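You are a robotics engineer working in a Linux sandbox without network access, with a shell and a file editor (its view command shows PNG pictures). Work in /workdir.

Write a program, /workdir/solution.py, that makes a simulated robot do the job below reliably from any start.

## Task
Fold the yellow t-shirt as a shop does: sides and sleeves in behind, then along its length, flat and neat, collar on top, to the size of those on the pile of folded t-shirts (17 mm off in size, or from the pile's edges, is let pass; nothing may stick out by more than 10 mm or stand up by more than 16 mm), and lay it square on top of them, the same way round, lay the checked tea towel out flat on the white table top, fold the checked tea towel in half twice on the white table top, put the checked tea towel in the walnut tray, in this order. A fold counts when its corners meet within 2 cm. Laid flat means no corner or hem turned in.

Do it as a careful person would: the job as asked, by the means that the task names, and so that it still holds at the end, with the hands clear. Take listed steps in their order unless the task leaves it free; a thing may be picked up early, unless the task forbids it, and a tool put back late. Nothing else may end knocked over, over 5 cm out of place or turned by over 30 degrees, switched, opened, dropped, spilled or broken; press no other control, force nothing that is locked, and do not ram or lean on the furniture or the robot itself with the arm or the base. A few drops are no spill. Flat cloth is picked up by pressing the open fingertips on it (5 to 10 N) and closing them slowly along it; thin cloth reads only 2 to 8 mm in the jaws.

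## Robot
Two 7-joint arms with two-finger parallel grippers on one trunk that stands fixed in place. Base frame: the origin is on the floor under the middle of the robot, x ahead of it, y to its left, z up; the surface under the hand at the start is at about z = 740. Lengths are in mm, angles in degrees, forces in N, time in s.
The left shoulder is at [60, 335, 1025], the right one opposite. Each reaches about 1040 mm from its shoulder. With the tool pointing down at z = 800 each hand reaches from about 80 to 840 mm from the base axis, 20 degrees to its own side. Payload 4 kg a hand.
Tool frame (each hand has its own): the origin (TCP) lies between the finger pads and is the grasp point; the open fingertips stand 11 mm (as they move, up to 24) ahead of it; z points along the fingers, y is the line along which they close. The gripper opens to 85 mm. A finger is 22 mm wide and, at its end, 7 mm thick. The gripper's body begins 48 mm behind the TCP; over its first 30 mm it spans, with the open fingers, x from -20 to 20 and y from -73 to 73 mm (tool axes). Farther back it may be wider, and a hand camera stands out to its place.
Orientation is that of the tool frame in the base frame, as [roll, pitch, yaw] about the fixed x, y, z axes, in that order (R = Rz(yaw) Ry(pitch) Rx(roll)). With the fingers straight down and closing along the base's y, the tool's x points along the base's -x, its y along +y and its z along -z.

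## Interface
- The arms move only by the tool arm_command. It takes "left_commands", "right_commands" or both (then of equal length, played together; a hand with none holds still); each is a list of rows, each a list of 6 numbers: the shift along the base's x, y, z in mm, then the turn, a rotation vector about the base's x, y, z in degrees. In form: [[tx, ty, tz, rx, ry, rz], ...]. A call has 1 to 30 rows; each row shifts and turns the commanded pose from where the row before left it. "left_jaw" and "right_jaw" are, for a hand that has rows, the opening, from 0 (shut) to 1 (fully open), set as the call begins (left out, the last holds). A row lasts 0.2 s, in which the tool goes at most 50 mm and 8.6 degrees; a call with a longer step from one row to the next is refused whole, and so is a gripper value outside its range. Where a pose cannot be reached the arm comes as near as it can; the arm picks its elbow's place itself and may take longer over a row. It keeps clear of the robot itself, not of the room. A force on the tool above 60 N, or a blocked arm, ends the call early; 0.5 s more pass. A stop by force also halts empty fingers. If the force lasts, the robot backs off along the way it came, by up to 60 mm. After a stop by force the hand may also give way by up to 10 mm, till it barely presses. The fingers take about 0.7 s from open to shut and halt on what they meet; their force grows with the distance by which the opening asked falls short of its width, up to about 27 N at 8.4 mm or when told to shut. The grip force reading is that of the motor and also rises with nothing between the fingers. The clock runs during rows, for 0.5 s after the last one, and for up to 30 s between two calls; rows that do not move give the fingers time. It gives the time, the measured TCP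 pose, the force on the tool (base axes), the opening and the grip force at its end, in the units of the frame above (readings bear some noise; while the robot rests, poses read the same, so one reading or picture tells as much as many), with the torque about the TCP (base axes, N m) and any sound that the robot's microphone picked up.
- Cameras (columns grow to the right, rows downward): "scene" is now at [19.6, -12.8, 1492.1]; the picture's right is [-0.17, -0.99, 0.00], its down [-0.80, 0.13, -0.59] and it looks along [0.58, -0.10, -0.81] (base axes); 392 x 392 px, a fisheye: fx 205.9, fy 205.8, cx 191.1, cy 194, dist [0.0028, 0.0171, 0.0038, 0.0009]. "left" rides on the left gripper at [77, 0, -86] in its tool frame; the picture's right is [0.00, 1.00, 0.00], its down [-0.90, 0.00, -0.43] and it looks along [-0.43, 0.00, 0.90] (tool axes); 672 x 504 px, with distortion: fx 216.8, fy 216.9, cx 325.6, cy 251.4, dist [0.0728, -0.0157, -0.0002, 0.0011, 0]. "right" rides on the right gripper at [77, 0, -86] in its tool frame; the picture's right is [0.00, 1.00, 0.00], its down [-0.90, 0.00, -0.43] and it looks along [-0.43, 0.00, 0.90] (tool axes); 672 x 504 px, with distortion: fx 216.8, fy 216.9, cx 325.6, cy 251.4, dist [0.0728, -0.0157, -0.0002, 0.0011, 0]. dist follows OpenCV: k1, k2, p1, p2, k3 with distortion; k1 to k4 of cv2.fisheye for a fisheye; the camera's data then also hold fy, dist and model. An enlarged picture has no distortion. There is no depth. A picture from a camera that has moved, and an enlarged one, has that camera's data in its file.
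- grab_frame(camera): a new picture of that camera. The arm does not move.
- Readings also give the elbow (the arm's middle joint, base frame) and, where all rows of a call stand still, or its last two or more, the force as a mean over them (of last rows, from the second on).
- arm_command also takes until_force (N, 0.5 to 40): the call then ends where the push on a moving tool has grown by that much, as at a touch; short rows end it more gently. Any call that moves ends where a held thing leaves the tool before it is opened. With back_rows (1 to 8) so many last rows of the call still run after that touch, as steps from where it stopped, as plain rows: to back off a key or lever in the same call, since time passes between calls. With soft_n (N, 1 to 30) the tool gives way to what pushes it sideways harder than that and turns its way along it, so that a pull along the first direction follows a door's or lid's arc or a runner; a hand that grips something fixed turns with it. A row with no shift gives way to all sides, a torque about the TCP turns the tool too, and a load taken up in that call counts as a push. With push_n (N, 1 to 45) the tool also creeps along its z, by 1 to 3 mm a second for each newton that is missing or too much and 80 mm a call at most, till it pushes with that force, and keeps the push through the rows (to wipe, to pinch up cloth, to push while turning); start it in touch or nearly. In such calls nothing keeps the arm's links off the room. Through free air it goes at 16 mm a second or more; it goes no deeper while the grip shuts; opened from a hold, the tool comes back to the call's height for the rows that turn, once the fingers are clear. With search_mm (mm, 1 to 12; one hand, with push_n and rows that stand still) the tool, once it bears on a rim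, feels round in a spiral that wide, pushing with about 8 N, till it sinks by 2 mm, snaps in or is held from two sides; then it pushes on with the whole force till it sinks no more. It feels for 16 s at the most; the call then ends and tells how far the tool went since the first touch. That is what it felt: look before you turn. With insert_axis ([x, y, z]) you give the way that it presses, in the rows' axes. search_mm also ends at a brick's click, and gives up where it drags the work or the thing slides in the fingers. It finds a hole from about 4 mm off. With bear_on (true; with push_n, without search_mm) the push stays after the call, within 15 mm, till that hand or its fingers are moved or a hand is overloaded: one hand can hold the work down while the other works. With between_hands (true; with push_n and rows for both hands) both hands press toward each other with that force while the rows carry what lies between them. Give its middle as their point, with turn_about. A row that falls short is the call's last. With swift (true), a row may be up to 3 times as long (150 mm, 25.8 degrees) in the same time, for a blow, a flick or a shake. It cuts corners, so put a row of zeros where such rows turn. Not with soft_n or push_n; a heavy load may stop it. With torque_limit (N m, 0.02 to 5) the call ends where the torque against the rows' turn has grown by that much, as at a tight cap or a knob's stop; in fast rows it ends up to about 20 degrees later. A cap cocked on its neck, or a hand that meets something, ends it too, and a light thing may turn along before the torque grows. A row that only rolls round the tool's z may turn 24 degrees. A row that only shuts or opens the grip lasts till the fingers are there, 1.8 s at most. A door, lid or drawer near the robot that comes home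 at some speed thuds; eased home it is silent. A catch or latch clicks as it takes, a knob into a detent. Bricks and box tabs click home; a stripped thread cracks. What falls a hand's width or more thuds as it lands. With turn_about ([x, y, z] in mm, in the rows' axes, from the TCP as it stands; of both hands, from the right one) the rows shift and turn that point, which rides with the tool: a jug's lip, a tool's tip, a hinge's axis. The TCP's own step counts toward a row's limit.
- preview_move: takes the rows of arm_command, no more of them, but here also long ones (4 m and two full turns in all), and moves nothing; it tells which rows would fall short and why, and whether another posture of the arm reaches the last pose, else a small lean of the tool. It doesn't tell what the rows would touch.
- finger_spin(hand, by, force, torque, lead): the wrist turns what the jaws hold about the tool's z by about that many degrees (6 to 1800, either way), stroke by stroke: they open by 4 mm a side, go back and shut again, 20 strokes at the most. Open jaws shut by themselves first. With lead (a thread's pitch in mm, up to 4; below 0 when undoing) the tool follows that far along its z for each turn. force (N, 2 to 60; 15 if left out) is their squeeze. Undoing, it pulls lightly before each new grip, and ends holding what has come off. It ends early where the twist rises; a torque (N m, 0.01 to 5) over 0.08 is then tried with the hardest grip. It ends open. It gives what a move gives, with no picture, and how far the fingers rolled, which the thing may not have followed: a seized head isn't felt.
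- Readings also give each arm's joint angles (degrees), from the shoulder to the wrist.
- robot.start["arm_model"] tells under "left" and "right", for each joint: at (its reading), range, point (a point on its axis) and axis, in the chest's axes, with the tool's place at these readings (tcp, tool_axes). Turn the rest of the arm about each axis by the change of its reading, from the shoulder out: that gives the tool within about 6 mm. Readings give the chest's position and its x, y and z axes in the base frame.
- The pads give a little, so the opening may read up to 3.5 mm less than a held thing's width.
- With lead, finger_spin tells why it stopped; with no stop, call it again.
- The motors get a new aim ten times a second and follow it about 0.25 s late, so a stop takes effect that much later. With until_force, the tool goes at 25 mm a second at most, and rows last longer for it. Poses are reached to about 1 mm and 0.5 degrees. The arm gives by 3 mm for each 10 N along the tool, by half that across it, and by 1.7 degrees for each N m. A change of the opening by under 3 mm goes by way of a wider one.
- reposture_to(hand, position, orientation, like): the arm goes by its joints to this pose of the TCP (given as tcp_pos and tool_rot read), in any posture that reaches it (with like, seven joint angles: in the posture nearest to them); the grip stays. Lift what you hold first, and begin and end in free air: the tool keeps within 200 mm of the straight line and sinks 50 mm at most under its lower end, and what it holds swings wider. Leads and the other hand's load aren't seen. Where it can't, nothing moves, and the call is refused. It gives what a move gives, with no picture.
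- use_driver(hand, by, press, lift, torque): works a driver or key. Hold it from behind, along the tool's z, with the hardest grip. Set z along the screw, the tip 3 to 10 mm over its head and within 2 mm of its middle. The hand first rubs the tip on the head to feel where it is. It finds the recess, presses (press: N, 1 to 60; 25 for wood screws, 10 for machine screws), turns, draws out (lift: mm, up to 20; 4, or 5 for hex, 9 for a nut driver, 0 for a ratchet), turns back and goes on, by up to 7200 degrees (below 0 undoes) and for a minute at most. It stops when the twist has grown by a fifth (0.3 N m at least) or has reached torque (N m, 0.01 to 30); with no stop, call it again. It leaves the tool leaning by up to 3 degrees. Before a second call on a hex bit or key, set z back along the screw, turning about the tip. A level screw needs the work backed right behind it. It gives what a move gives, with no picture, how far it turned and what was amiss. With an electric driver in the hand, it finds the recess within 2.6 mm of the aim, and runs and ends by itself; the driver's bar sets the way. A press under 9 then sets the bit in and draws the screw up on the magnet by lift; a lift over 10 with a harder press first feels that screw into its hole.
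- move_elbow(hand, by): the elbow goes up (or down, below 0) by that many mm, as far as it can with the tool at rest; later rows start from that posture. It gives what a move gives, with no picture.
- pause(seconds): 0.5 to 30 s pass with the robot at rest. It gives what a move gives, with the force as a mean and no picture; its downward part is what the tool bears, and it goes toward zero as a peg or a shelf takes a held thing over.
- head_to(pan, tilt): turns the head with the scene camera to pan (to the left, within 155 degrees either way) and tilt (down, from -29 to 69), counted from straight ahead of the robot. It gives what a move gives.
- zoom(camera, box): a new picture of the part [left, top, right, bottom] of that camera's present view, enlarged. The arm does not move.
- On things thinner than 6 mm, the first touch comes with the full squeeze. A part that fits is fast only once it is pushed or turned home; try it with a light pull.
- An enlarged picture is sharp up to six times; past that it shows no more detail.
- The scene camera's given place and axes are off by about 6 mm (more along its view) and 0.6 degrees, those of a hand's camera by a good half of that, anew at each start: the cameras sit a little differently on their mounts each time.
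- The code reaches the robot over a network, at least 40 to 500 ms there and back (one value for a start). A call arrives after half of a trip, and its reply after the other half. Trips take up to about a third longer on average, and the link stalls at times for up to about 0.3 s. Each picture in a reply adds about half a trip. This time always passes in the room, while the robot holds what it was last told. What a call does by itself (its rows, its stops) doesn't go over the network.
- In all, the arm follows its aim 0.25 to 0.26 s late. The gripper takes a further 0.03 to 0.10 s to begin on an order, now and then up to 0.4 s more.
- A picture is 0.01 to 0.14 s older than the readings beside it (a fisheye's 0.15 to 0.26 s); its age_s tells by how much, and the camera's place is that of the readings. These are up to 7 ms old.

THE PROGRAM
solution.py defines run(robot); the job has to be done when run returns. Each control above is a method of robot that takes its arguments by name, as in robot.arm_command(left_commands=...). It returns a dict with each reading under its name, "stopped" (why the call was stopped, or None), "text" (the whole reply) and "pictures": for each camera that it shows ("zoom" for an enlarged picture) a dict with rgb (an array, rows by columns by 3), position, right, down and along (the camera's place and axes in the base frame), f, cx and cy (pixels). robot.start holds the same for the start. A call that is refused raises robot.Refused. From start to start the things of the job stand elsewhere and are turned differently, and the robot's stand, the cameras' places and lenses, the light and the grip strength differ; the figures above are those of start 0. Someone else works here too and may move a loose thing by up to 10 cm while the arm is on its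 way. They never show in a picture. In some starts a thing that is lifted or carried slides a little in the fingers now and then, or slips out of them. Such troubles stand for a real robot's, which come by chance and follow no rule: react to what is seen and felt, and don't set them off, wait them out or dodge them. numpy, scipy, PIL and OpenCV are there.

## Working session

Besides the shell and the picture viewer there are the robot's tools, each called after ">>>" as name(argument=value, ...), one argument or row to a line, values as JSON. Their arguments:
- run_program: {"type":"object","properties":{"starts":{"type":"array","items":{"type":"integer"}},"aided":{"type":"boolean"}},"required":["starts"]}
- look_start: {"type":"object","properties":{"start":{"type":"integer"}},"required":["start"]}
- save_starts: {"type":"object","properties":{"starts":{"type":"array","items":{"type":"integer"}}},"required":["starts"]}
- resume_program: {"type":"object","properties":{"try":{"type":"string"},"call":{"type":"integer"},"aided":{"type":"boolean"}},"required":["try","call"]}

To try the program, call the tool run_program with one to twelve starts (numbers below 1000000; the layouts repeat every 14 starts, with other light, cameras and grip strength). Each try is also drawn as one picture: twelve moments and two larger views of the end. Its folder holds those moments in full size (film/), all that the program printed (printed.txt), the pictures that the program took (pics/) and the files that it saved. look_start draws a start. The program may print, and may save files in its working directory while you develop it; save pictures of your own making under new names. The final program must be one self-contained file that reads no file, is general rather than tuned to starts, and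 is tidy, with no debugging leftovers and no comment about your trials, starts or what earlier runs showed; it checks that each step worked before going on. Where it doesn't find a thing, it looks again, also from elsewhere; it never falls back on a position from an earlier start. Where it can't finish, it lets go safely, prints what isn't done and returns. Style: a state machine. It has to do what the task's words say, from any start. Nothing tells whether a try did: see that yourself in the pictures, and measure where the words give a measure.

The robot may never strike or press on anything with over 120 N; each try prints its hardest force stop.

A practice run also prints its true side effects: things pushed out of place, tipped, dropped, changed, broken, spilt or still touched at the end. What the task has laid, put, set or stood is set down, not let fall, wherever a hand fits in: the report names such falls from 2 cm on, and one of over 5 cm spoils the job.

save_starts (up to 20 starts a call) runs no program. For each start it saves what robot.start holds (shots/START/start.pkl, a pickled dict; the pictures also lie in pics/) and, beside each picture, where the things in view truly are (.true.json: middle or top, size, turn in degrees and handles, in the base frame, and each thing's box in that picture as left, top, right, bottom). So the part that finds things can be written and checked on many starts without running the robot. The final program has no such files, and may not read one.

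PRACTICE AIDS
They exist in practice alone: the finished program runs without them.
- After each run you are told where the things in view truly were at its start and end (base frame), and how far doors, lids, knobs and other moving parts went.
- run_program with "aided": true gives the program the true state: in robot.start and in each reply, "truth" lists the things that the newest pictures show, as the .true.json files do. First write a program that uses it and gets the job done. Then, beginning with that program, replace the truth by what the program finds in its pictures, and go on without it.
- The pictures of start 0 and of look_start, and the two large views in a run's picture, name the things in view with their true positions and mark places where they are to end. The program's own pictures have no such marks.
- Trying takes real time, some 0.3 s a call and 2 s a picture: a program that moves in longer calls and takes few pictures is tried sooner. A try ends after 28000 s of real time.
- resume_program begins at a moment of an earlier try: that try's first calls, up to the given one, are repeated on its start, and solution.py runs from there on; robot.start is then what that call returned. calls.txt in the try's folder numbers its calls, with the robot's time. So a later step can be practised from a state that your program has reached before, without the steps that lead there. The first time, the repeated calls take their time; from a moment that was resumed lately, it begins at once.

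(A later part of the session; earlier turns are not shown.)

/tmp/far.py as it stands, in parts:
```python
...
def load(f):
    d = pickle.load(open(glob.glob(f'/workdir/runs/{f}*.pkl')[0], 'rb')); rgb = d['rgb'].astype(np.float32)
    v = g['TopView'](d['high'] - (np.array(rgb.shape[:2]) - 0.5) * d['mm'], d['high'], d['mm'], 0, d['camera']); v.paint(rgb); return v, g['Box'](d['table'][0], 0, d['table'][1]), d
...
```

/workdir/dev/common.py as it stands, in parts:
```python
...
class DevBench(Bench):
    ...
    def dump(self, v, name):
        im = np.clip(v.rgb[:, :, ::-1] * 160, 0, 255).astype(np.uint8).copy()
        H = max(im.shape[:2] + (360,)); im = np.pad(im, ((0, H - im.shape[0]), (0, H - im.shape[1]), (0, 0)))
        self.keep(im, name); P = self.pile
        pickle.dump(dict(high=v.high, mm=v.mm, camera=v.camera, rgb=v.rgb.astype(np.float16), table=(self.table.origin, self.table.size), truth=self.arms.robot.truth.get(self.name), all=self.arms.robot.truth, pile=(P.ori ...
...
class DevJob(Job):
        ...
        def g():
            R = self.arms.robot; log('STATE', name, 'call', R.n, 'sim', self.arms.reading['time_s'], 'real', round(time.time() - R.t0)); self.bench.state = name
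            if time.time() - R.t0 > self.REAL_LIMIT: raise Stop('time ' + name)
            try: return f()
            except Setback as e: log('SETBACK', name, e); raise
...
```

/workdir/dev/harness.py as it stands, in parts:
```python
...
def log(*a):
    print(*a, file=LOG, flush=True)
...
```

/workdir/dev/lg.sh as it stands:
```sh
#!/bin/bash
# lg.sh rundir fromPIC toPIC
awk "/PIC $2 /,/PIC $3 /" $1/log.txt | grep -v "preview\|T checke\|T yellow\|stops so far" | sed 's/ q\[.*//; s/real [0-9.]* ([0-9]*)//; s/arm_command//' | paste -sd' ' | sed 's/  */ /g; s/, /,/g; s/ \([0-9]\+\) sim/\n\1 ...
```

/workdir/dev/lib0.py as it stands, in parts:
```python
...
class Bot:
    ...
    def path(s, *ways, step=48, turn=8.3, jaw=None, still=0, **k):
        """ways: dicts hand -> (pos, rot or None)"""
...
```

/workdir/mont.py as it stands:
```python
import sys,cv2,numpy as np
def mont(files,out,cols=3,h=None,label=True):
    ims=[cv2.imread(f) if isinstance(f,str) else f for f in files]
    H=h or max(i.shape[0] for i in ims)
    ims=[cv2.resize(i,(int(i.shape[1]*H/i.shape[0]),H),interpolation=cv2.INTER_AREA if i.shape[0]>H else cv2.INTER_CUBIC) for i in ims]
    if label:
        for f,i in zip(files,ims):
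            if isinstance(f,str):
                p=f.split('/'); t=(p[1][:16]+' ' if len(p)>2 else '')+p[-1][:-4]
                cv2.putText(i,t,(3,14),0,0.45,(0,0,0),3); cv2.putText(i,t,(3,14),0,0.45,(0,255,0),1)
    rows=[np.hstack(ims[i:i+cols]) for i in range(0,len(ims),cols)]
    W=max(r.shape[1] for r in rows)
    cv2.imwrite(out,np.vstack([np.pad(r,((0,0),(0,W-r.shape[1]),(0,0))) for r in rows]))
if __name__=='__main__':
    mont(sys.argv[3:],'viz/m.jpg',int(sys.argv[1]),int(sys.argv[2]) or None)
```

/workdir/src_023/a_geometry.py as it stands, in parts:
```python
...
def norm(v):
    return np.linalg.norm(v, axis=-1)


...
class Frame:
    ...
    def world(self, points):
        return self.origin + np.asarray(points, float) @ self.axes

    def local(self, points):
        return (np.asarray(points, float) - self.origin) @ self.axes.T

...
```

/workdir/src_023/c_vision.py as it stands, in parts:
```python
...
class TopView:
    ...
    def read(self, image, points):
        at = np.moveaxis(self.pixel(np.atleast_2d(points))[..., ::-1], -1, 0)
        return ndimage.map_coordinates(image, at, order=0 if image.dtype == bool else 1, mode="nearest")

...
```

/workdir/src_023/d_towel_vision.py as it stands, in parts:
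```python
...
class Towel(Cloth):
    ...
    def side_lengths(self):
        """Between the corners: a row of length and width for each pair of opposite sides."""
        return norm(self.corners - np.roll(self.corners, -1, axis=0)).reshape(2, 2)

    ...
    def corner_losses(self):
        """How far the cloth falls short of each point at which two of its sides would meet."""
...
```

View /workdir/viz/m.jpg

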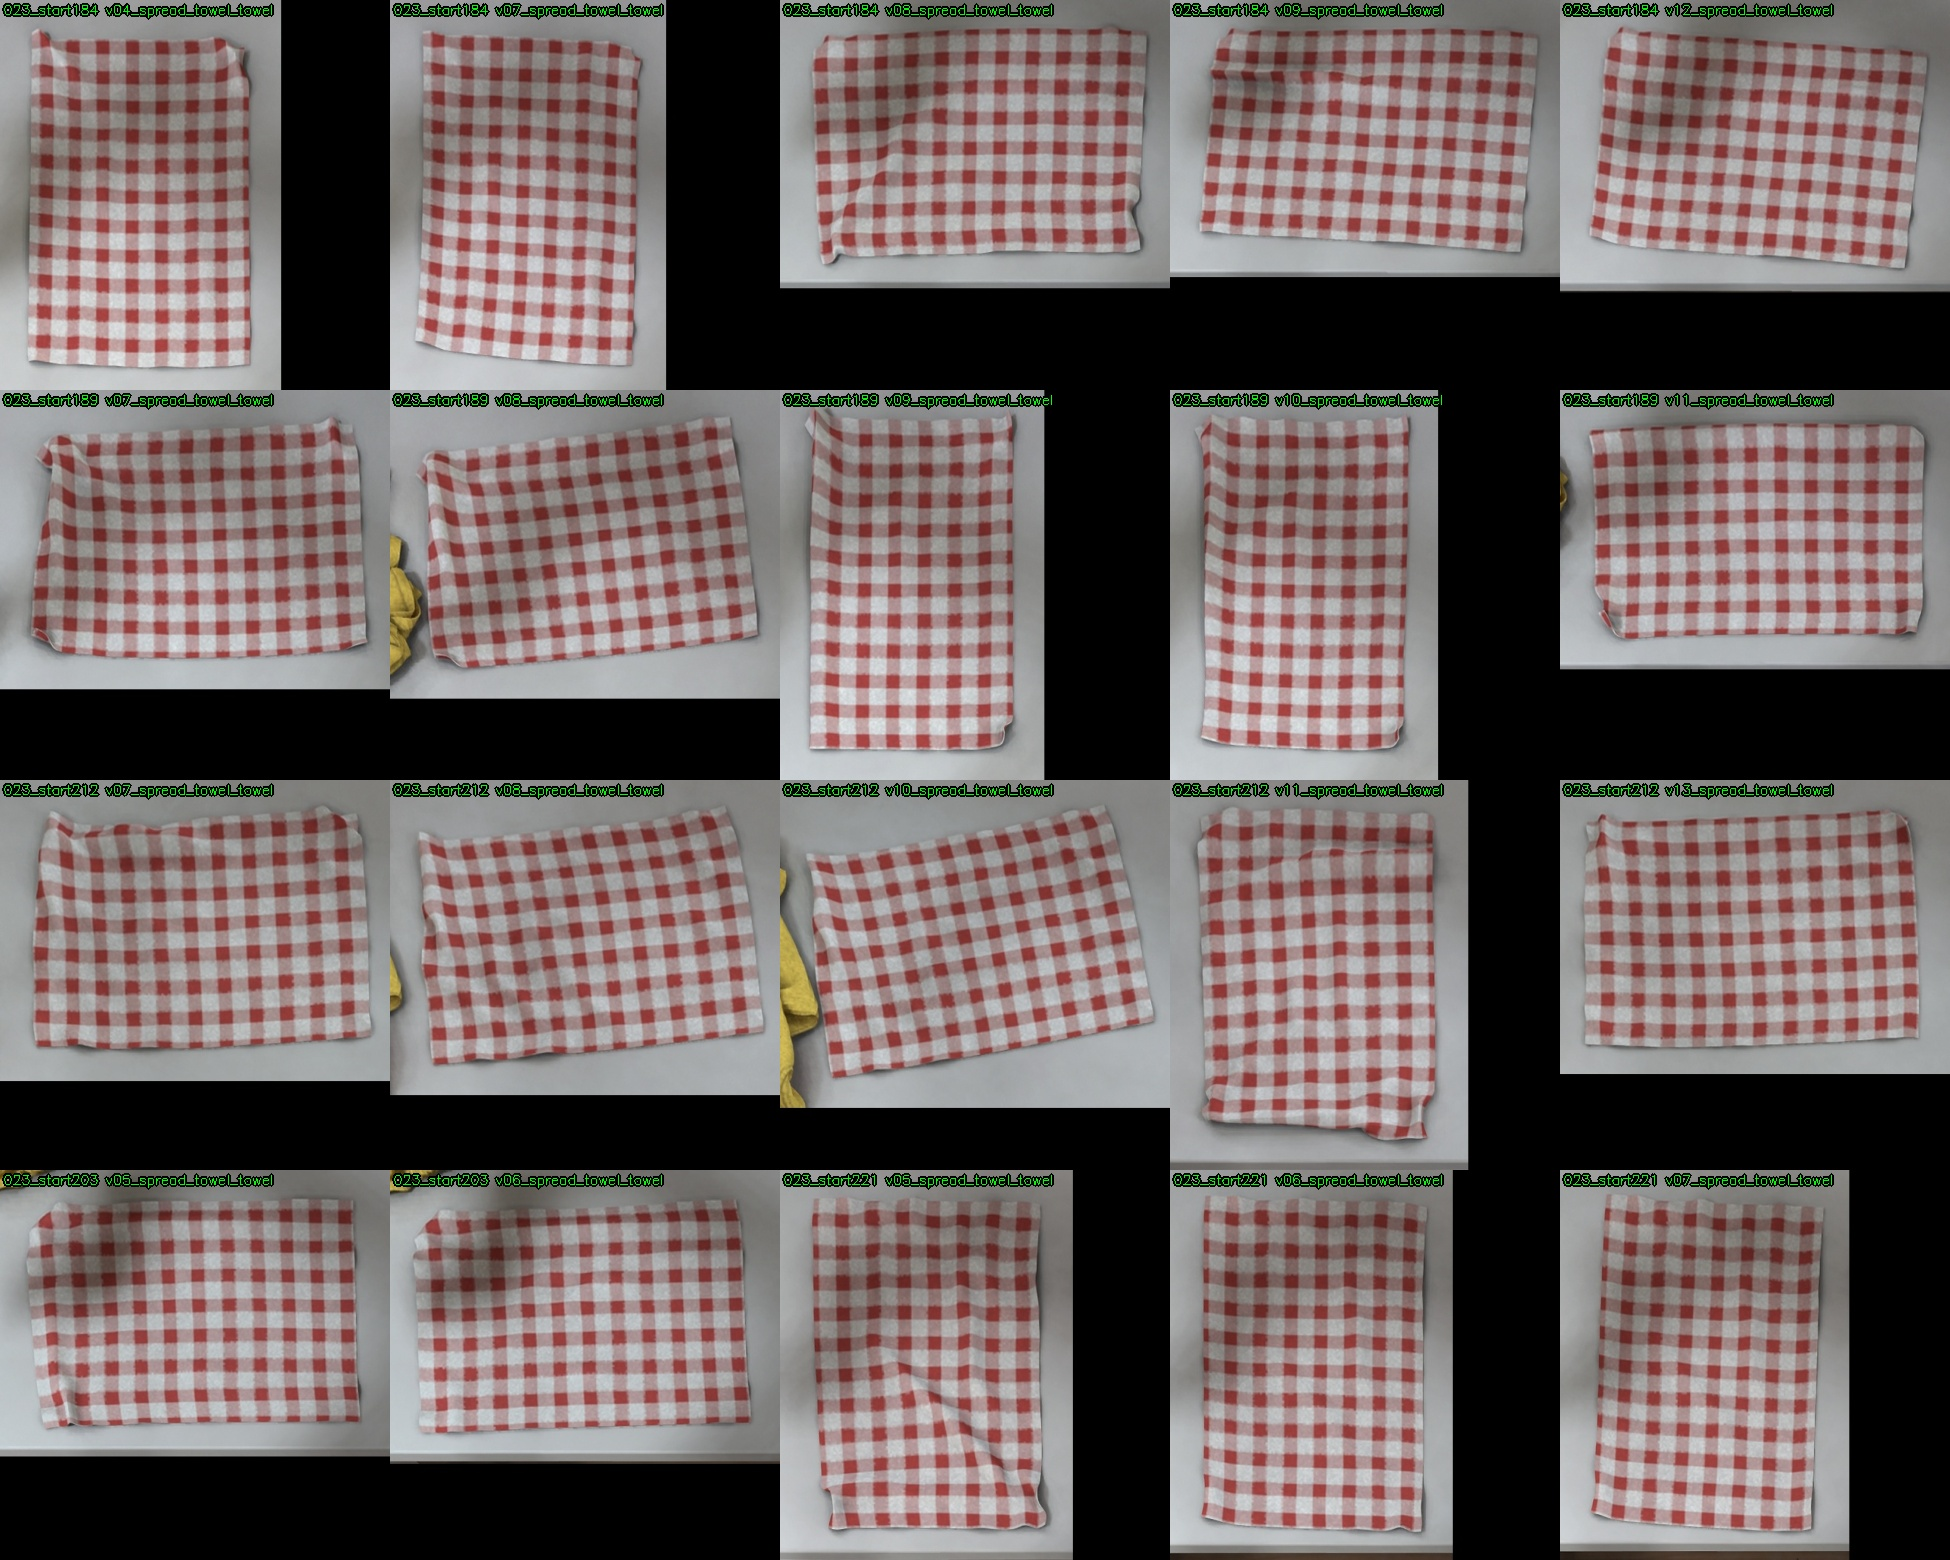

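```bash
cd /workdir && cat > /tmp/hv3.py <<'EOF'
import glob, re, ast, numpy as np
for d in sorted(glob.glob('/workdir/runs/01[6-9]_*') + glob.glob('/workdir/runs/02*')):
    try: L = open(d + '/log.txt').read().split('\n')
    except: continue
    for i, l in enumerate(L):
        if l.startswith('STATE halve'):
            b = [x for x in L[:i] if x.startswith('   T checke')]
            a = [(k, x) for k, x in enumerate(L[i:]) if x.startswith('RES')]
            if not a or not b: continue
            c = np.array(ast.literal_eval(b[-1][12:])['own_corners'])[:, :2]
            w = a[0][1].split()
            if not 0.45 < float(w[4]) < 0.56: continue
            T = [x for x in L[i:i + a[0][0]] if x.startswith('   T checke')][-1]; e = np.array(ast.literal_eval(T[12:])['own_corners'])[:, :2]
            v = c[0] + c[1] - c[2] - c[3]; ang = np.degrees(np.arctan(v[1] / (v[0] + 1e-9)))
            seg = '\n'.join(L[i:i + a[0][0]]); ws = re.findall(r"jaw': 0.0, 'push_n.*\n.* w(\S+) g.*\n(?:      r.* w(\S+) g)?", seg)
            print(d[14:], 'ang %3.0f' % ang, 'D %3.0f' % (np.linalg.norm(c[0] - c[2]) - np.linalg.norm(c[1] - c[3])), e[0] - e[3], e[1] - e[2], 'top', w[6], ws)
EOF
python3 /tmp/hv3.py
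```

```text
016_start109 ang   4 D   9 [-1  6] [-8 -1] top 15 [('1.6', '2.3')]
016_start111 ang   1 D  -0 [ 0 -9] [ 0 -3] top 8 [('2.5', '2.8')]
016_start123 ang   5 D  14 [-7 56] [2 8] top 17 [('1.8', '2.2')]
016_start125 ang  -1 D  -1 [ 6 -7] [-2  4] top 16 [('2.4', '2.5')]
016_start133 ang   1 D  -4 [  2 -11] [ -6 -29] top 23 [('2.2', '2.4')]
017_start67 ang   3 D -11 [1 7] [4 1] top 10 [('2.4', '2.0')]
018_start67 ang   3 D -11 [8 6] [ 6 -1] top 12 [('2.3', '1.8')]
019_start140 ang   1 D   2 [-3  3] [ 4 -1] top 11 [('2.7', '2.5')]
019_start144 ang  89 D  -0 [-1 -4] [  2 -25] top 19 [('6.8', '2.6')]
019_start145 ang -90 D   4 [ 8 29] [-6  0] top 17 [('2.3', '3.7')]
019_start145 ang  88 D  12 [19 26] [4 2] top 17 [('2.4', '2.0')]
020_start67 ang   7 D  -7 [-35  24] [-5 21] top 21 [('2.2', '1.8')]
021_start156 ang  90 D   4 [ 0 -1] [-3 -7] top 20 [('1.8', '1.8')]
021_start161 ang  87 D   5 [-4 -1] [ 1 -3] top 10 [('3.5', '2.5')]
021_start165 ang -89 D  -7 [4 2] [1 3] top 18 [('2.7', '2.2')]
021_start167 ang   5 D  -4 [17  8] [-3 11] top 27 [('2.2', '2.3')]
021_start167 ang -85 D  15 [-2 -8] [-1 -5] top 10 [('1.8', '2.7')]
021_start167 ang -86 D  11 [  5 -17] [ -5 -15] top 17 [('2.1', '2.6')]
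021_start170 ang   6 D  13 [  0 -11] [-4 -4] top 13 [('2.5', '2.5')]
021_start170 ang -76 D   3 [-16 -14] [ -2 -10] top 15 [('0.7', '2.5'), ('2.9', '')]
021_start175 ang -89 D  11 [-1  1] [ 8 13] top 28 [('1.7', '2.3')]
021_start179 ang   3 D  -0 [2 2] [-2  5] top 8 [('2.6', '2.4')]
021_start181 ang   1 D   6 [-4  0] [ 2 -2] top 10 [('2.9', '2.6')]
023_start184 ang  87 D  19 [ 24 -35] [  2 -22] top 15 [('2.3', '0.0'), ('0.1', ''), ('10.4', '')]
023_start193 ang  -0 D  -8 [ 2 -7] [-1 -2] top 10 [('0.0', '0.0'), ('2.3', '2.3')]
023_start195 ang -86 D   7 [ -5 -10] [ 14 -11] top 24 [('6.2', '1.7')]
023_start198 ang   4 D  14 [ 5 10] [30  4] top 24 [('1.4', '6.6')]
023_start198 ang  -0 D  -2 [  1 -27] [-36 -27] top 16 [('0.0', '0.0'), ('2.7', '2.4')]
023_start203 ang  -1 D   6 [0 4] [15 -1] top 20 [('0.0', '0.0'), ('1.7', '2.7')]
023_start207 ang   2 D   6 [-1 13] [-4  5] top 24 [('0.0', '7.4'), ('2.5', '')]
023_start209 ang  -0 D  -6 [36 23] [ 0 27] top 16 [('0.0', '7.5'), ('2.1', '')]
023_start212 ang -85 D   8 [-21  -1] [-4  2] top 22 [('2.2', '7.5')]
023_start217 ang  -2 D   9 [ 1 -1] [ 4 -3] top 11 [('0.2', '0.0'), ('5.4', '2.5')]
023_start221 ang  -2 D   6 [-4  4] [ 6 -1] top 21 [('0.0', '1.2'), ('2.5', '')]
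023_start223 ang   2 D  -9 [ 3 -2] [-2 -1] top 7 [('0.0', '0.0'), ('2.6', '2.9')]
```

```bash
cd /workdir && R=runs/023_start; dev/lg.sh ${R}209 24 25 260 | tail -14; dev/lg.sh ${R}198 15 16 300 | tail -14; dev/lg.sh ${R}193 4 5 | head -16
```

```text
427 794.3 rows 15 l [380.4,519.7,1019.7] F[-0.1,-0.9,-0.2] w0.0 g19 r [380.8,-519.7,1025.0] F[0.5,-0.3,0.1] w0.0 g19 NOTE stroke 2
429 799.3 rows 19 {'left_jaw': 0.0,'right_jaw': 0.0} l [480.8,186.4,767.0] F[0.1,1.1,0.1] w0.0 g20 r [690.2,138.8,769.2] F[-0.2,1.0,0.0] w0.0 g20
430 800.5 rows 3 {'push_n': 6.0,'bear_on': True} l [481.1,186.2,765.1] F[-0.9,0.6,5.0] w0.0 g19 r [691.9,141.5,767.8] F[-0.4,-0.5,2.6] w0.0 g20
431 804.0 rows 15 {'push_n': 2.0} r [809.7,139.7,767.5] F[0.6,0.2,-0.2] w0.0 g20
432 806.2 rows 8 r [690.4,137.1,771.3] F[0.0,0.3,0.3] w0.0 g19
433 807.3 rows 3 {'push_n': 6.0,'bear_on': True} r [692.4,139.7,767.2] F[-0.1,-0.5,2.3] w0.0 g20
434 808.5 rows 3 {'push_n': 6.0,'bear_on': True} r [692.6,140.4,767.1] F[-0.6,-1.6,5.7] w0.0 g19
435 812.2 rows 16 {'push_n': 2.0} l [366.3,190.3,766.3] F[24.6,-2.8,0.7] w0.0 g20
436 813.1 rows 2 stopped in row 2 (right hand): the force on the tool passed its limit at 60 N (the readings are from after the stop); the commanded pose is now the measured one l [363.5,190.3,770.1] F[0.3,-0.2,0.3] w0.0 g20 r [670.2,147.7,767.5] F[0.3,0.8,1.7
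437 814.4 rows 2 {'left_jaw': 0.33,'right_jaw': 0.33} l [363.5,191.1,769.7] F[0.0,0.2,-0.3] w28.1 g0 r [670.7,147.0,767.6] F[-0.0,0.1,0.7] w27.8 g0
438 815.7 rows 3 l [363.5,191.1,868.9] F[-0.2,0.1,-0.3] w28.1 g0 r [669.2,146.2,866.1] F[0.2,-0.5,1.4] w27.8 g0
439 819.1 rows 14 l [380.3,521.8,1022.8] F[-0.2,-0.3,0.5] w28.1 g0
440 823.4 rows 18 r [379.3,-520.6,1024.1] F[1.0,-0.3,0.8] w27.8 g0 STATE spread_towel call
440 823.4 real 2982 Traceback (most recent call last): File "solution.py",line 2149,in run try: exp(robot) ~~~^^^^^^^ File "solution.py",line 2176,in exp if start_number() % 14 in (7,11,2,13): j.survey(); j.packet_offset = (1,0,0); j.run('park_tray') ~~~~~^^^^
271 489.4 rows 3 {'push_n': 6.0,'bear_on': True} l [715.2,289.3,765.3] F[-0.1,-0.3,4.3] w0.0 g29 r [717.1,62.5,767.1] F[-0.1,0.0,1.3] w0.0 g26
272 490.6 rows 3 {'push_n': 6.0,'bear_on': True} l [715.6,289.3,765.3] F[-0.8,-0.1,6.0] w0.0 g29 r [717.6,62.5,767.0] F[-1.1,-0.1,4.7] w0.0 g27
273 494.2 rows 15 {'push_n': 2.0} r [712.0,-60.2,767.3] F[-0.1,1.4,1.1] w0.0 g26
274 496.2 rows 7 r [714.8,61.5,768.6] F[0.5,0.0,-0.2] w0.0 g27
275 497.4 rows 3 {'push_n': 6.0,'bear_on': True} r [716.7,62.1,766.9] F[-0.0,-0.3,3.2] w0.0 g27
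276 500.9 rows 15 {'push_n': 2.0} l [721.2,406.5,765.5] F[1.4,-4.8,1.4] w0.0 g28
277 501.9 rows 2 l [721.0,407.1,852.5] F[-0.1,-2.1,-0.9] w0.0 g29 r [714.7,63.6,851.1] F[0.5,1.9,0.1] w0.0 g27 STATE spread_towel call
277 501.9 real 1849
278 503.6 rows 17 stopped in row 6 (left hand): the arm was blocked; the commanded pose is now the measured one l [653.2,334.2,927.5] F[0.7,-12.1,3.3] w0.0 g29 r [639.7,-24.6,921.7] F[1.4,6.3,0.2] w0.0 g27 SETBACK spread_towel stopped in row 6 (left hand): the arm was blocked; the commanded pose is 
279 506.5 rows 2 {'left_jaw': 0.33,'right_jaw': 0.33} l [652.0,333.4,925.3] F[-0.3,-1.0,0.1] w28.2 g0 r [637.1,-18.5,920.6] F[0.2,1.1,-0.1] w28.2 g0
280 507.6 rows 3 l [651.6,344.1,1025.5] F[0.8,0.8,0.6] w28.2 g0 r [639.5,-31.7,1019.0] F[-1.0,-0.9,-1.1] w28.2 g0
281 510.1 rows 9 l [378.8,529.1,1022.7] F[-0.2,-0.1,0.3] w28.2 g0
282 513.5 rows 14 r [381.7,-527.8,1019.9] F[-0.4,0.0,-0.8] w28.2 g0 STATE spread_towel call
282 513.5 real 1875 283 zoom 284 zoom 285 zoom PIC 16 call 285
PIC 4 call 80 RES spread_ p4 c80 0.98 top 12 sides [-1,-4,-17,-1] z [1,4,1,1] D 1 vis 96 [-3,-25,4,-8] [6,-2,-4,3] D 3 STATE smooth_towel call
80 148.2 real 399 NOTE stroke 0
82 155.0 rows 17 {'left_jaw': 0.0,'right_jaw': 0.0} l [755.4,26.0,770.1] F[-0.1,0.1,0.6] w0.0 g24 r [516.3,13.5,767.4] F[0.0,-0.8,-0.1] w0.0 g27
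83 156.2 rows 3 {'push_n': 6.0,'bear_on': True} l [756.6,22.1,767.6] F[-0.0,0.4,2.3] w0.0 g24 r [516.9,14.1,765.4] F[-0.9,-0.2,3.7] w0.0 g27
84 157.5 rows 3 {'push_n': 6.0,'bear_on': True} l [756.8,21.7,767.6] F[-0.4,1.3,5.8] w0.0 g24 r [516.9,14.1,765.4] F[-1.2,-1.0,6.6] w0.0 g27
85 160.9 rows 14 {'push_n': 2.0} r [399.7,11.7,765.9] F[-0.5,-0.2,0.0] w0.0 g27
86 162.7 rows 6 r [519.4,14.2,766.1] F[-0.1,0.4,-0.3] w0.0 g28
87 164.0 rows 3 {'push_n': 6.0,'bear_on': True} r [520.1,14.5,765.4] F[-1.1,-0.9,5.1] w0.0 g27
88 167.4 rows 14 {'push_n': 2.0} l [863.7,30.9,767.2] F[-0.4,-0.8,-0.1] w0.0 g24
89 169.2 rows 2 l [866.8,29.2,855.1] F[-0.2,0.3,-0.2] w0.0 g24 r [518.0,13.0,851.7] F[0.3,-0.9,-0.2] w0.0 g26
90 173.4 rows 17 l [379.4,518.6,1025.0] F[0.7,0.1,0.2] w0.0 g24 r [376.7,-520.2,1017.8] F[-0.5,-0.2,-1.1] w0.0 g27 NOTE stroke 2
92 178.4 rows 20 {'left_jaw': 0.0,'right_jaw': 0.0} l [768.0,272.8,765.5] F[-0.7,-0.6,4.0] w0.0 g25 r [517.0,263.6,771.8] F[1.2,0.1,-0.2] w0.0 g28
93 179.7 rows 3 {'push_n': 6.0,'bear_on': True} l [768.1,272.8,765.4] F[-0.7,-0.2,5.1] w0.0 g25 r [517.4,267.1,767.6] F[-0.1,-0.2,1.2] w0.0 g27
94 180.9 rows 3 {'push_n': 6.0,'bear_on': True} l [768.1,272.7,765.4] F[-0.4,-0.2,5.9] w0.0 g25 r [518.0,268.6,767.4] F[-0.1,-1.4,5.3] w0.0 g28
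95 184.3 rows 14 {'push_n': 2.0} l [874.8,271.4,766.9] F[-0.3,-0.5,0.1] w0.0 g24
96 186.3 rows 6 l [766.9,270.6,767.2] F[0.3,0.2,1.0] w0.0 g24
```

```bash
cd /workdir && cat > /tmp/ears.py <<'EOF'
import sys, glob, pickle, numpy as np, cv2
sys.path.insert(0, '/tmp'); from far import g, load
from multiprocessing import Pool
def one(f):
    f = f[14:-4]
    try: v, T, d = load(f)
    except Exception: return []
    if not d['truth'] or d['truth']['lies_open'] < 0.92 or 'towel' not in d['truth']['name']: return []
    t = g['Towel'](v, g['towel_mask'](v, T), T); c = np.array(d['truth']['own_corners']); out = []; L = t.corner_losses(); S = (t.side_lengths() - g['TOWEL_SIZE']).ravel()
    for i, k in enumerate(t.corners):
        j = np.linalg.norm(c[:, :2] - k, axis=1).argmin(); F = g['Frame'](k, t.box.angle + 90 * i)
        P = F.world(np.moveaxis(np.mgrid[25:-85:-0.7, 25:-85:-0.7], 0, -1))
        im = np.dstack([v.read(v.rgb[..., ch], P) for ch in (2, 1, 0)]); im = np.clip((im - 0.25) * 240, 0, 255).astype(np.uint8).copy()
        out.append(dict(f=f[:3] + '_' + f[9:].replace('/v', '_').split('_spr')[0], i=i, true=F.local(c[j, :2]), z=c[j, 2] - 740, loss=L[i], sides=(S[i], S[i - 1]), im=im, border=F.local(t.border)))
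    return out
if __name__ == '__main__':
    fs = sorted(glob.glob('/workdir/runs/01[69]_*/v*spread_towel*.pkl') + glob.glob('/workdir/runs/02*/v*spread_towel*.pkl'))
    R = sum(Pool(12).map(one, fs), []); pickle.dump(R, open('/tmp/ears.pkl', 'wb')); print(len(R))
    d = np.array([np.linalg.norm(r['true']) for r in R]); print(np.histogram(d, [0, 4, 8, 12, 16, 20, 30, 100]))
EOF
nproc; time python3 /tmp/ears.py; cat > /tmp/ears2.py <<'EOF'
import pickle, numpy as np, cv2, sys
R = pickle.load(open('/tmp/ears.pkl', 'rb'))
def tile(r, txt=''):
    im = r['im'].copy(); px = lambda p: ((25 - np.asarray(p)) / 0.7)[..., ::-1].round().astype(np.int32)
    for p in px(r['border'])[::2]: cv2.circle(im, tuple(p.tolist()), 0, (255, 0, 0), 1)
    cv2.circle(im, tuple(px(r['true']).tolist()), 3, (0, 255, 0), -1)
    cv2.rectangle(im, (0, 132), (160, 160), (0, 0, 0), -1)
    cv2.putText(im, r['f'], (1, 142), 0, 0.38, (255, 255, 255)); cv2.putText(im, 'z%d L%d %d %d %s' % (r['z'], r['loss'], *r['sides'], txt), (1, 154), 0, 0.38, (255, 255, 255)); return im
def sheet(ims, n=12):
    ims = ims + [np.zeros_like(ims[0])] * (-len(ims) % n); cv2.imwrite('/workdir/viz/m.jpg', np.vstack([np.hstack(ims[i:i + n]) for i in range(0, len(ims), n)]))
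if __name__ == '__main__':
    S = [r for r in R if np.linalg.norm(r['true']) > 11 and r['loss'] < 17 and min(r['sides']) > -36]; print(len(S)); sheet([tile(r) for r in S[:96]])
EOF
python3 /tmp/ears2.py
```

```text
2
1160
(array([510, 455, 106,  44,  23,  16,   6]), array([  0,   4,   8,  12,  16,  20,  30, 100]))
48
real	0m26.517s
user	0m47.820s
sys	0m2.218s
```

View /workdir/viz/m.jpg

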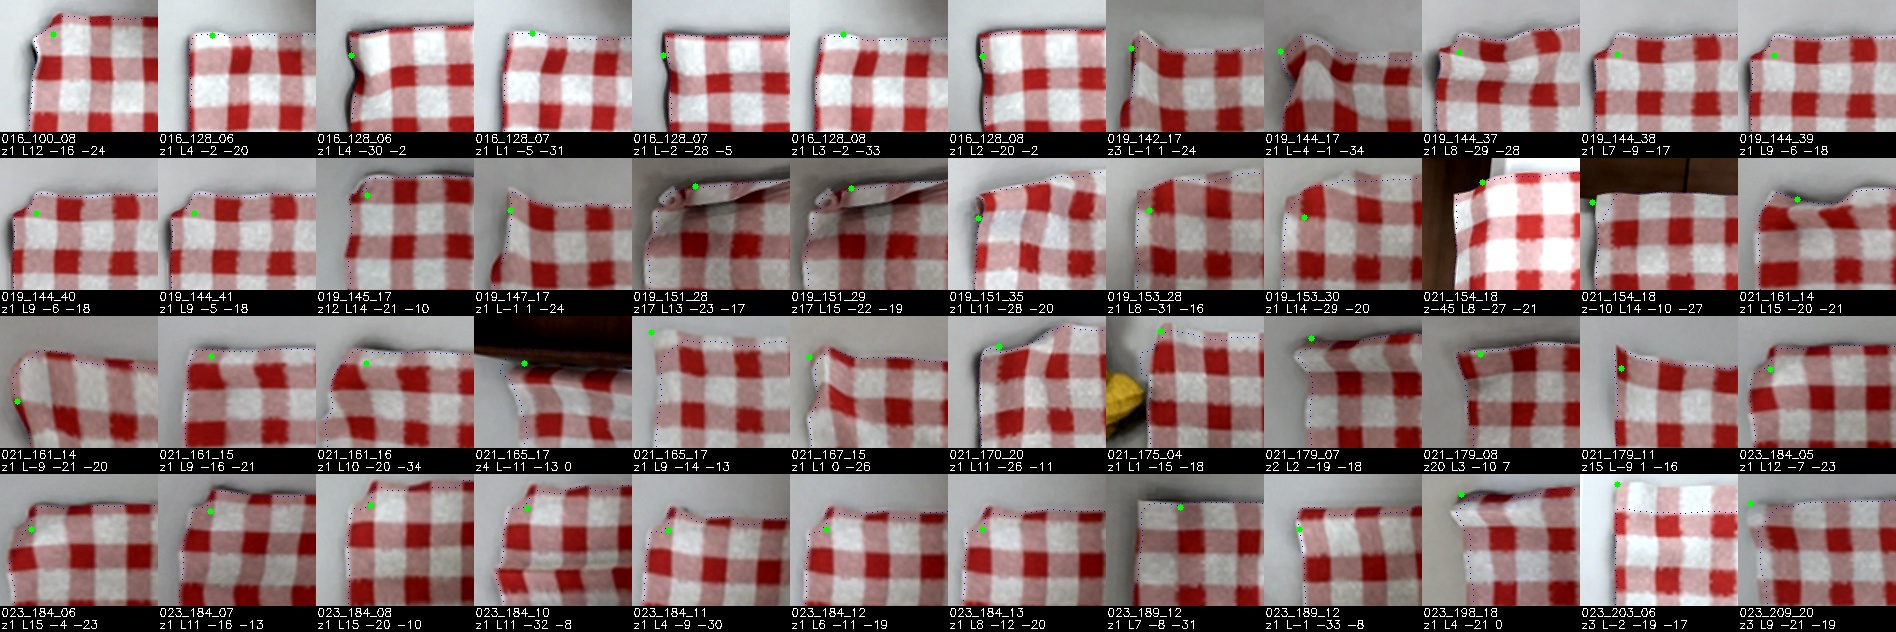

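```bash
cd /workdir && cat > /tmp/ears3.py <<'EOF'
import sys, glob, pickle, numpy as np, cv2
sys.path.insert(0, '/tmp'); from far import g, load
from multiprocessing import Pool
def one(f):
    f = f[14:-4]
    try: v, T, d = load(f)
    except Exception: return []
    if not d['truth'] or d['truth']['lies_open'] < 0.94 or 'towel' not in d['truth']['name']: return []
    t = g['Towel'](v, g['towel_mask'](v, T), T); c = np.array(d['truth']['own_corners'])
    c = c[[np.linalg.norm(c[:, :2] - k, axis=1).argmin() for k in t.corners]]
    return [dict(f=f[:3] + '_' + f[9:].replace('/v', '_').split('_spr')[0], border=t.border, corners=t.corners, box=(t.box.origin, t.box.angle, t.box.size), true=c, top=d['truth']['top_z'] - 740, open=d['truth']['lies_open'], loss=t.corner_losses(), area=t.area)]
if __name__ == '__main__':
    fs = sorted(glob.glob('/workdir/runs/01[69]_*/v*spread_towel*.pkl') + glob.glob('/workdir/runs/02*/v*spread_towel*.pkl'))
    R = sum(Pool(2).map(one, fs), []); pickle.dump(R, open('/tmp/flats.pkl', 'wb')); print(len(R))
EOF
python3 /tmp/ears3.py; cat > /tmp/ears4.py <<'EOF'
import sys, pickle, numpy as np, cv2
sys.path.insert(0, '/tmp'); from far import g
N = g['norm']; Fr = g['Frame']; H = g['heading']; R = pickle.load(open('/tmp/flats.pkl', 'rb')); nominal = np.array([436, 294] * 2)
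def local_loss(r):
    out = []
    for i, k in enumerate(r['corners']):
        l = Fr(k, r['box'][1] + 90 * i).local(r['border']); lines = []
        for ax in (0, 1):
            s = l[(l[:, 1 - ax] < -28) & (l[:, 1 - ax] > -100) & (l[:, ax] > -28)]
            lines.append(np.polyfit(s[:, 1 - ax], s[:, ax], 1) if len(s) > 5 else [0, 0])
        meet = np.linalg.solve([[1, -lines[0][0]], [-lines[1][0], 1]], [lines[0][1], lines[1][1]])
        out.append(((meet - l) @ np.array([.707, .707])).min())
    return np.array(out)
def blunt(r, depth=9):
    out = []
    for i, k in enumerate(r['corners']):
        l = Fr(k, r['box'][1] + 90 * i + 45).local(g['resample'](r['border'], 0.5)); s = l[l[:, 0] > -depth]
        out.append(np.ptp(s[:, 1]) / 2 - depth)
    return np.array(out)
def spans(r, inset=8):
    out = []
    for i in range(4):
        a, b = r['corners'][[i, (i + 1) % 4]]; l = Fr(a, H(b - a)).local(r['border']); out.append(np.ptp(l[l[:, 1] < inset, 0]))
    return np.array(out) - nominal
im = np.full((1000, 1500, 3), 255, np.uint8)
def plot(k, x, y, col, name):
    ox, oy = (k % 3) * 500, (k // 3) * 500
    for v in range(0, 50, 10): cv2.line(im, (ox + 100 + v * 8, oy), (ox + 100 + v * 8, oy + 480), (200, 200, 200)); cv2.line(im, (ox + 20, oy + 400 - v * 8), (ox + 480, oy + 400 - v * 8), (200, 200, 200))
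    cv2.putText(im, name, (ox + 105, oy + 20), 0, 0.6, (0, 0, 0)); cv2.circle(im, (int(ox + 100 + min(x, 48) * 8), int(oy + 400 - min(y, 48) * 8)), 3, col, -1)
for r in R:
    c = r['true']; ts = nominal - N(c - np.roll(c, -1, 0)); x = ts.max(); col = (0, 0, 255) if r['top'] <= 12 else (255, 160, 0)
    vs = nominal - N(r['corners'] - np.roll(r['corners'], -1, 0))
    for k, (y, name) in enumerate([(r['loss'].max(), 'loss'), (local_loss(r).max(), 'local'), (blunt(r).max(), 'blunt'), (vs.max(), 'sides'), (-spans(r).min(), 'spans'), ((1 - r['area'] / 436 / 294) * 400, 'area x4')]): plot(k, x, y, col, name)
cv2.imwrite('/workdir/viz/m.jpg', im)
EOF
python3 /tmp/ears4.py
```

```text
267
```

View /workdir/viz/m.jpg

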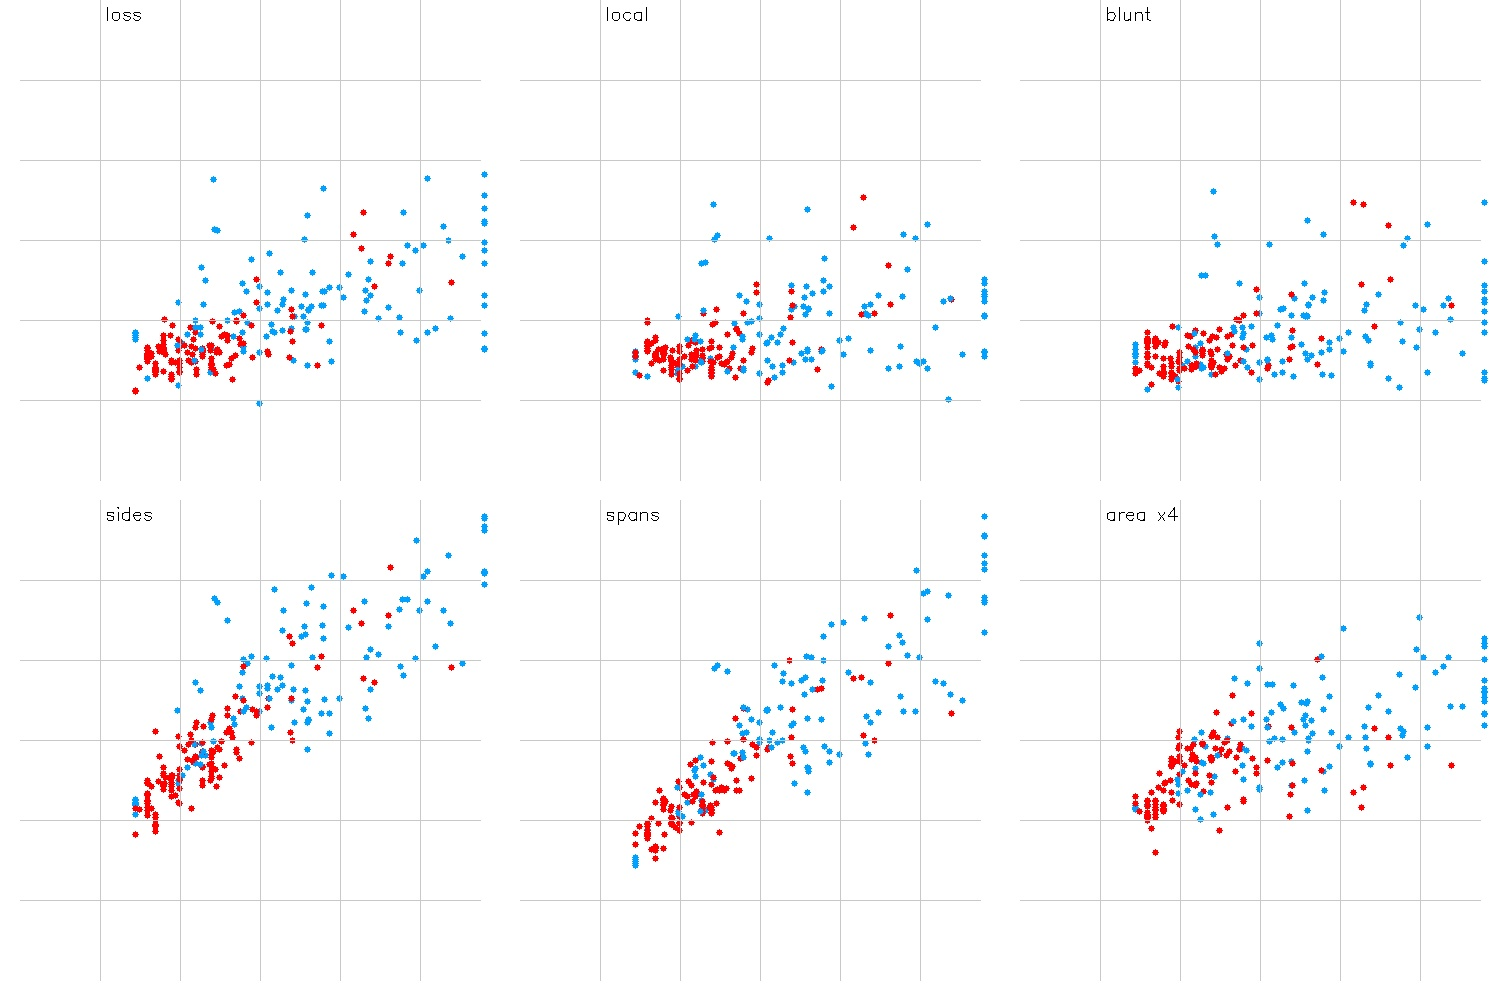

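```bash
cd /workdir && R=runs/023_start; dev/lg.sh ${R}212 20 23 200 | grep -v zoom | head -24; python3 mont.py 6 330 ${R}212/v{19,20,21,22}_*.jpg ${R}195/v{13,14,15,17,18,19,20,21}_*.jpg ${R}207/v{14,15,16,19,22,23}_*.jpg
cat > /tmp/q2.py <<'EOF'
import glob, ast, sys, numpy as np
for d in sorted(sum((glob.glob(a) for a in sys.argv[2:]), [])):
    L = open(d + '/log.txt').read().split('\n')
    for i, l in enumerate(L):
        if l.startswith('STATE ' + sys.argv[1]):
            c = np.array(ast.literal_eval([x for x in L[:i] if x.startswith('   T checke')][-1][12:])['own_corners'])
            k = [k for k, x in enumerate(L[i:]) if x.startswith('RES')]
            if not k or any('SETBACK' in x for x in L[i:i + k[0]]): continue
            e = np.array(ast.literal_eval([x for x in L[i:i + k[0]] if x.startswith('   T checke')][-1][12:])['own_corners'])
            mate = [1, 0, 3, 2] if sys.argv[1][0] == 'q' else [3, 2, 1, 0]; o = sorted(np.argsort(c[:, 0])[:2], key=lambda j: -c[j, 1] if sys.argv[1][0] == 'h' else c[j, 2])
            print(d[-12:], *['err %s far moved %s near %s |' % ((e[j] - e[mate[j]]).tolist(), (e - c)[mate[j], :2].tolist(), (c[j] - [0, 0, 740])[[0, 2]].tolist()) for j in o])
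EOF
python3 /tmp/q2.py quarter 'runs/02[13]*' | sed 's/, /,/g'
```

```text
PIC 20 call 332 RES edge_to p20 c332 0.5 top 17 [0,22,-2] [2,4,-4] x [331,331] z [-3,1,5,-1] NOTE beyond 0 1 STATE quarter_towel call
332 707.0 real 2663
333 713.1 rows 15 {'left_jaw': 0.85,'right_jaw': 0.85} l [333.5,225.3,781.8] F[-0.5,0.3,0.0] w72.0 g0 r [330.7,17.5,782.9] F[-0.9,-0.1,-0.3] w72.3 g0
334 715.5 rows 8 {'until_force': 6} l [329.8,225.0,746.9] F[0.0,0.1,-0.4] w72.0 g0 r [330.2,16.1,747.0] F[-1.0,0.4,-0.2] w72.3 g0
335 717.4 rows 3 {'left_jaw': 0.45,'right_jaw': 0.45} l [329.6,224.7,758.4] F[-0.1,-0.2,0.7] w38.1 g0 r [329.9,16.1,758.0] F[-0.7,0.3,0.4] w38.4 g0
336 718.8 rows 1 {'left_jaw': 0.0,'right_jaw': 0.0} l [329.4,224.2,758.3] F[-0.4,-0.9,0.2] w1.7 g42 r [329.9,16.5,758.0] F[-0.2,1.0,0.7] w2.1 g42
337 720.0 rows 2 {'left_jaw': 0.21,'right_jaw': 0.21} l [330.5,225.1,764.5] F[-0.6,0.2,0.7] w17.9 g0 r [330.7,15.8,765.3] F[0.5,-0.3,0.6] w18.0 g0
338 721.8 rows 4 l [329.1,259.2,845.0] F[0.1,0.2,0.5] w17.6 g0 r [330.8,-18.5,845.2] F[-0.6,0.7,-0.2] w18.0 g0 SETBACK quarter_towel a layer is missing from the fingers
339 723.7 rows 3 l [332.7,258.7,943.9] F[-1.3,0.0,-0.2] w17.6 g0 r [332.0,-17.1,944.1] F[-0.8,0.4,-0.3] w18.0 g0
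340 726.1 rows 8 l [382.1,519.2,1022.7] F[-0.6,-0.1,0.4] w17.6 g0
341 729.6 rows 13 r [378.2,-521.0,1022.2] F[0.2,-0.4,0.8] w18.0 g0 STATE check_fold call
345 735.5 rows 15 {'left_jaw': 0.0,'right_jaw': 0.0} l [374.3,201.8,770.9] F[-0.2,-0.4,-0.8] w0.2 g34 r [375.0,39.0,769.8] F[-0.6,0.4,-0.1] w0.1 g31
346 737.1 rows 3 {'push_n': 6.0} l [374.6,202.2,766.4] F[-0.1,0.2,1.8] w0.2 g34 r [375.4,39.5,765.7] F[-0.4,-0.8,2.5] w0.1 g31
347 738.5 rows 3 {'push_n': 6.0} l [374.7,202.2,766.3] F[-0.6,0.2,6.6] w0.2 g34 r [375.4,39.5,765.7] F[-0.7,-1.8,6.3] w0.1 g30
348 740.0 rows 3 {'push_n': 3.0} l [382.1,201.1,766.6] F[-0.4,-0.2,2.4] w0.2 g33 r [384.7,38.4,765.8] F[-0.5,0.3,3.9] w0.1 g31
349 741.4 rows 2 l [380.0,199.9,855.7] F[0.3,0.0,-0.2] w0.2 g34 r [384.2,39.2,855.0] F[-1.0,0.0,0.7] w0.1 g30 STATE edge_towel call
349 741.4 real 2746
354 750.9 rows 15 {'left_jaw': 0.0,'right_jaw': 0.0} l [377.3,201.6,770.6] F[0.6,0.4,0.5] w0.2 g33 r [373.1,36.3,770.7] F[0.2,-0.3,0.7] w0.1 g31
355 752.4 rows 3 {'push_n': 6.0} l [377.2,201.5,766.3] F[-0.2,0.3,3.0] w0.2 g34 r [373.5,36.2,765.7] F[-0.3,-0.3,2.2] w0.1 g31
356 753.8 rows 3 {'push_n': 6.0} l [377.2,201.5,766.4] F[-0.6,0.5,5.9] w0.2 g34 r [373.5,36.2,765.7] F[-1.1,-1.1,6.0] w0.1 g31
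357 755.2 rows 3 {'push_n': 3.0} l [384.3,201.1,766.4] F[-1.0,0.0,2.2] w0.2 g33 r [382.0,35.6,765.8] F[-0.5,0.3,3.9] w0.1 g31
358 756.5 rows 2 l [384.7,199.6,854.2] F[-0.7,-0.4,-1.2] w0.2 g34 r [381.7,34.0,853.8] F[-0.1,1.3,0.2] w0.1 g31 STATE edge_towel call
358 756.5 real 2802
021_start156 err [-5,3,5] far moved [-2,1] near [331,1] | err [-1,9,1] far moved [1,0] near [330,8] |
021_start161 err [5,-9,9] far moved [-4,2] near [330,-2] | err [10,-3,6] far moved [-4,5] near [329,3] |
021_start167 err [3,6,4] far moved [8,-1] near [327,-12] | err [-6,8,0] far moved [8,-1] near [331,-1] |
021_start170 err [-3,6,5] far moved [4,-3] near [328,-2] | err [-17,13,-1] far moved [4,-3] near [338,11] |
021_start170 err [-7,-5,17] far moved [0,1] near [339,-11] | err [18,-14,3] far moved [-1,1] near [327,-9] |
021_start179 err [2,6,7] far moved [4,2] near [326,-4] | err [-6,13,7] far moved [4,3] near [331,-3] |
021_start181 err [5,-5,6] far moved [-1,0] near [328,-4] | err [0,7,2] far moved [-1,1] near [330,-3] |
023_start193 err [5,2,2] far moved [-5,-4] near [332,3] | err [11,8,-2] far moved [-4,-4] near [330,5] |
023_start195 err [37,-29,-1] far moved [-11,2] near [321,-21] | err [6,-2,1] far moved [-7,2] near [331,-11] |
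023_start203 err [2,3,5] far moved [0,-5] near [328,3] | err [-6,14,0] far moved [5,-4] near [335,5] |
023_start207 err [-9,-3,11] far moved [-4,0] near [335,-2] | err [7,-3,0] far moved [-2,0] near [328,4] |
023_start217 err [-5,1,6] far moved [-2,1] near [330,-3] | err [-4,4,0] far moved [0,1] near [330,7] |
023_start223 err [10,-7,2] far moved [-11,6] near [332,0] | err [9,2,-1] far moved [-10,5] near [330,2] |
```

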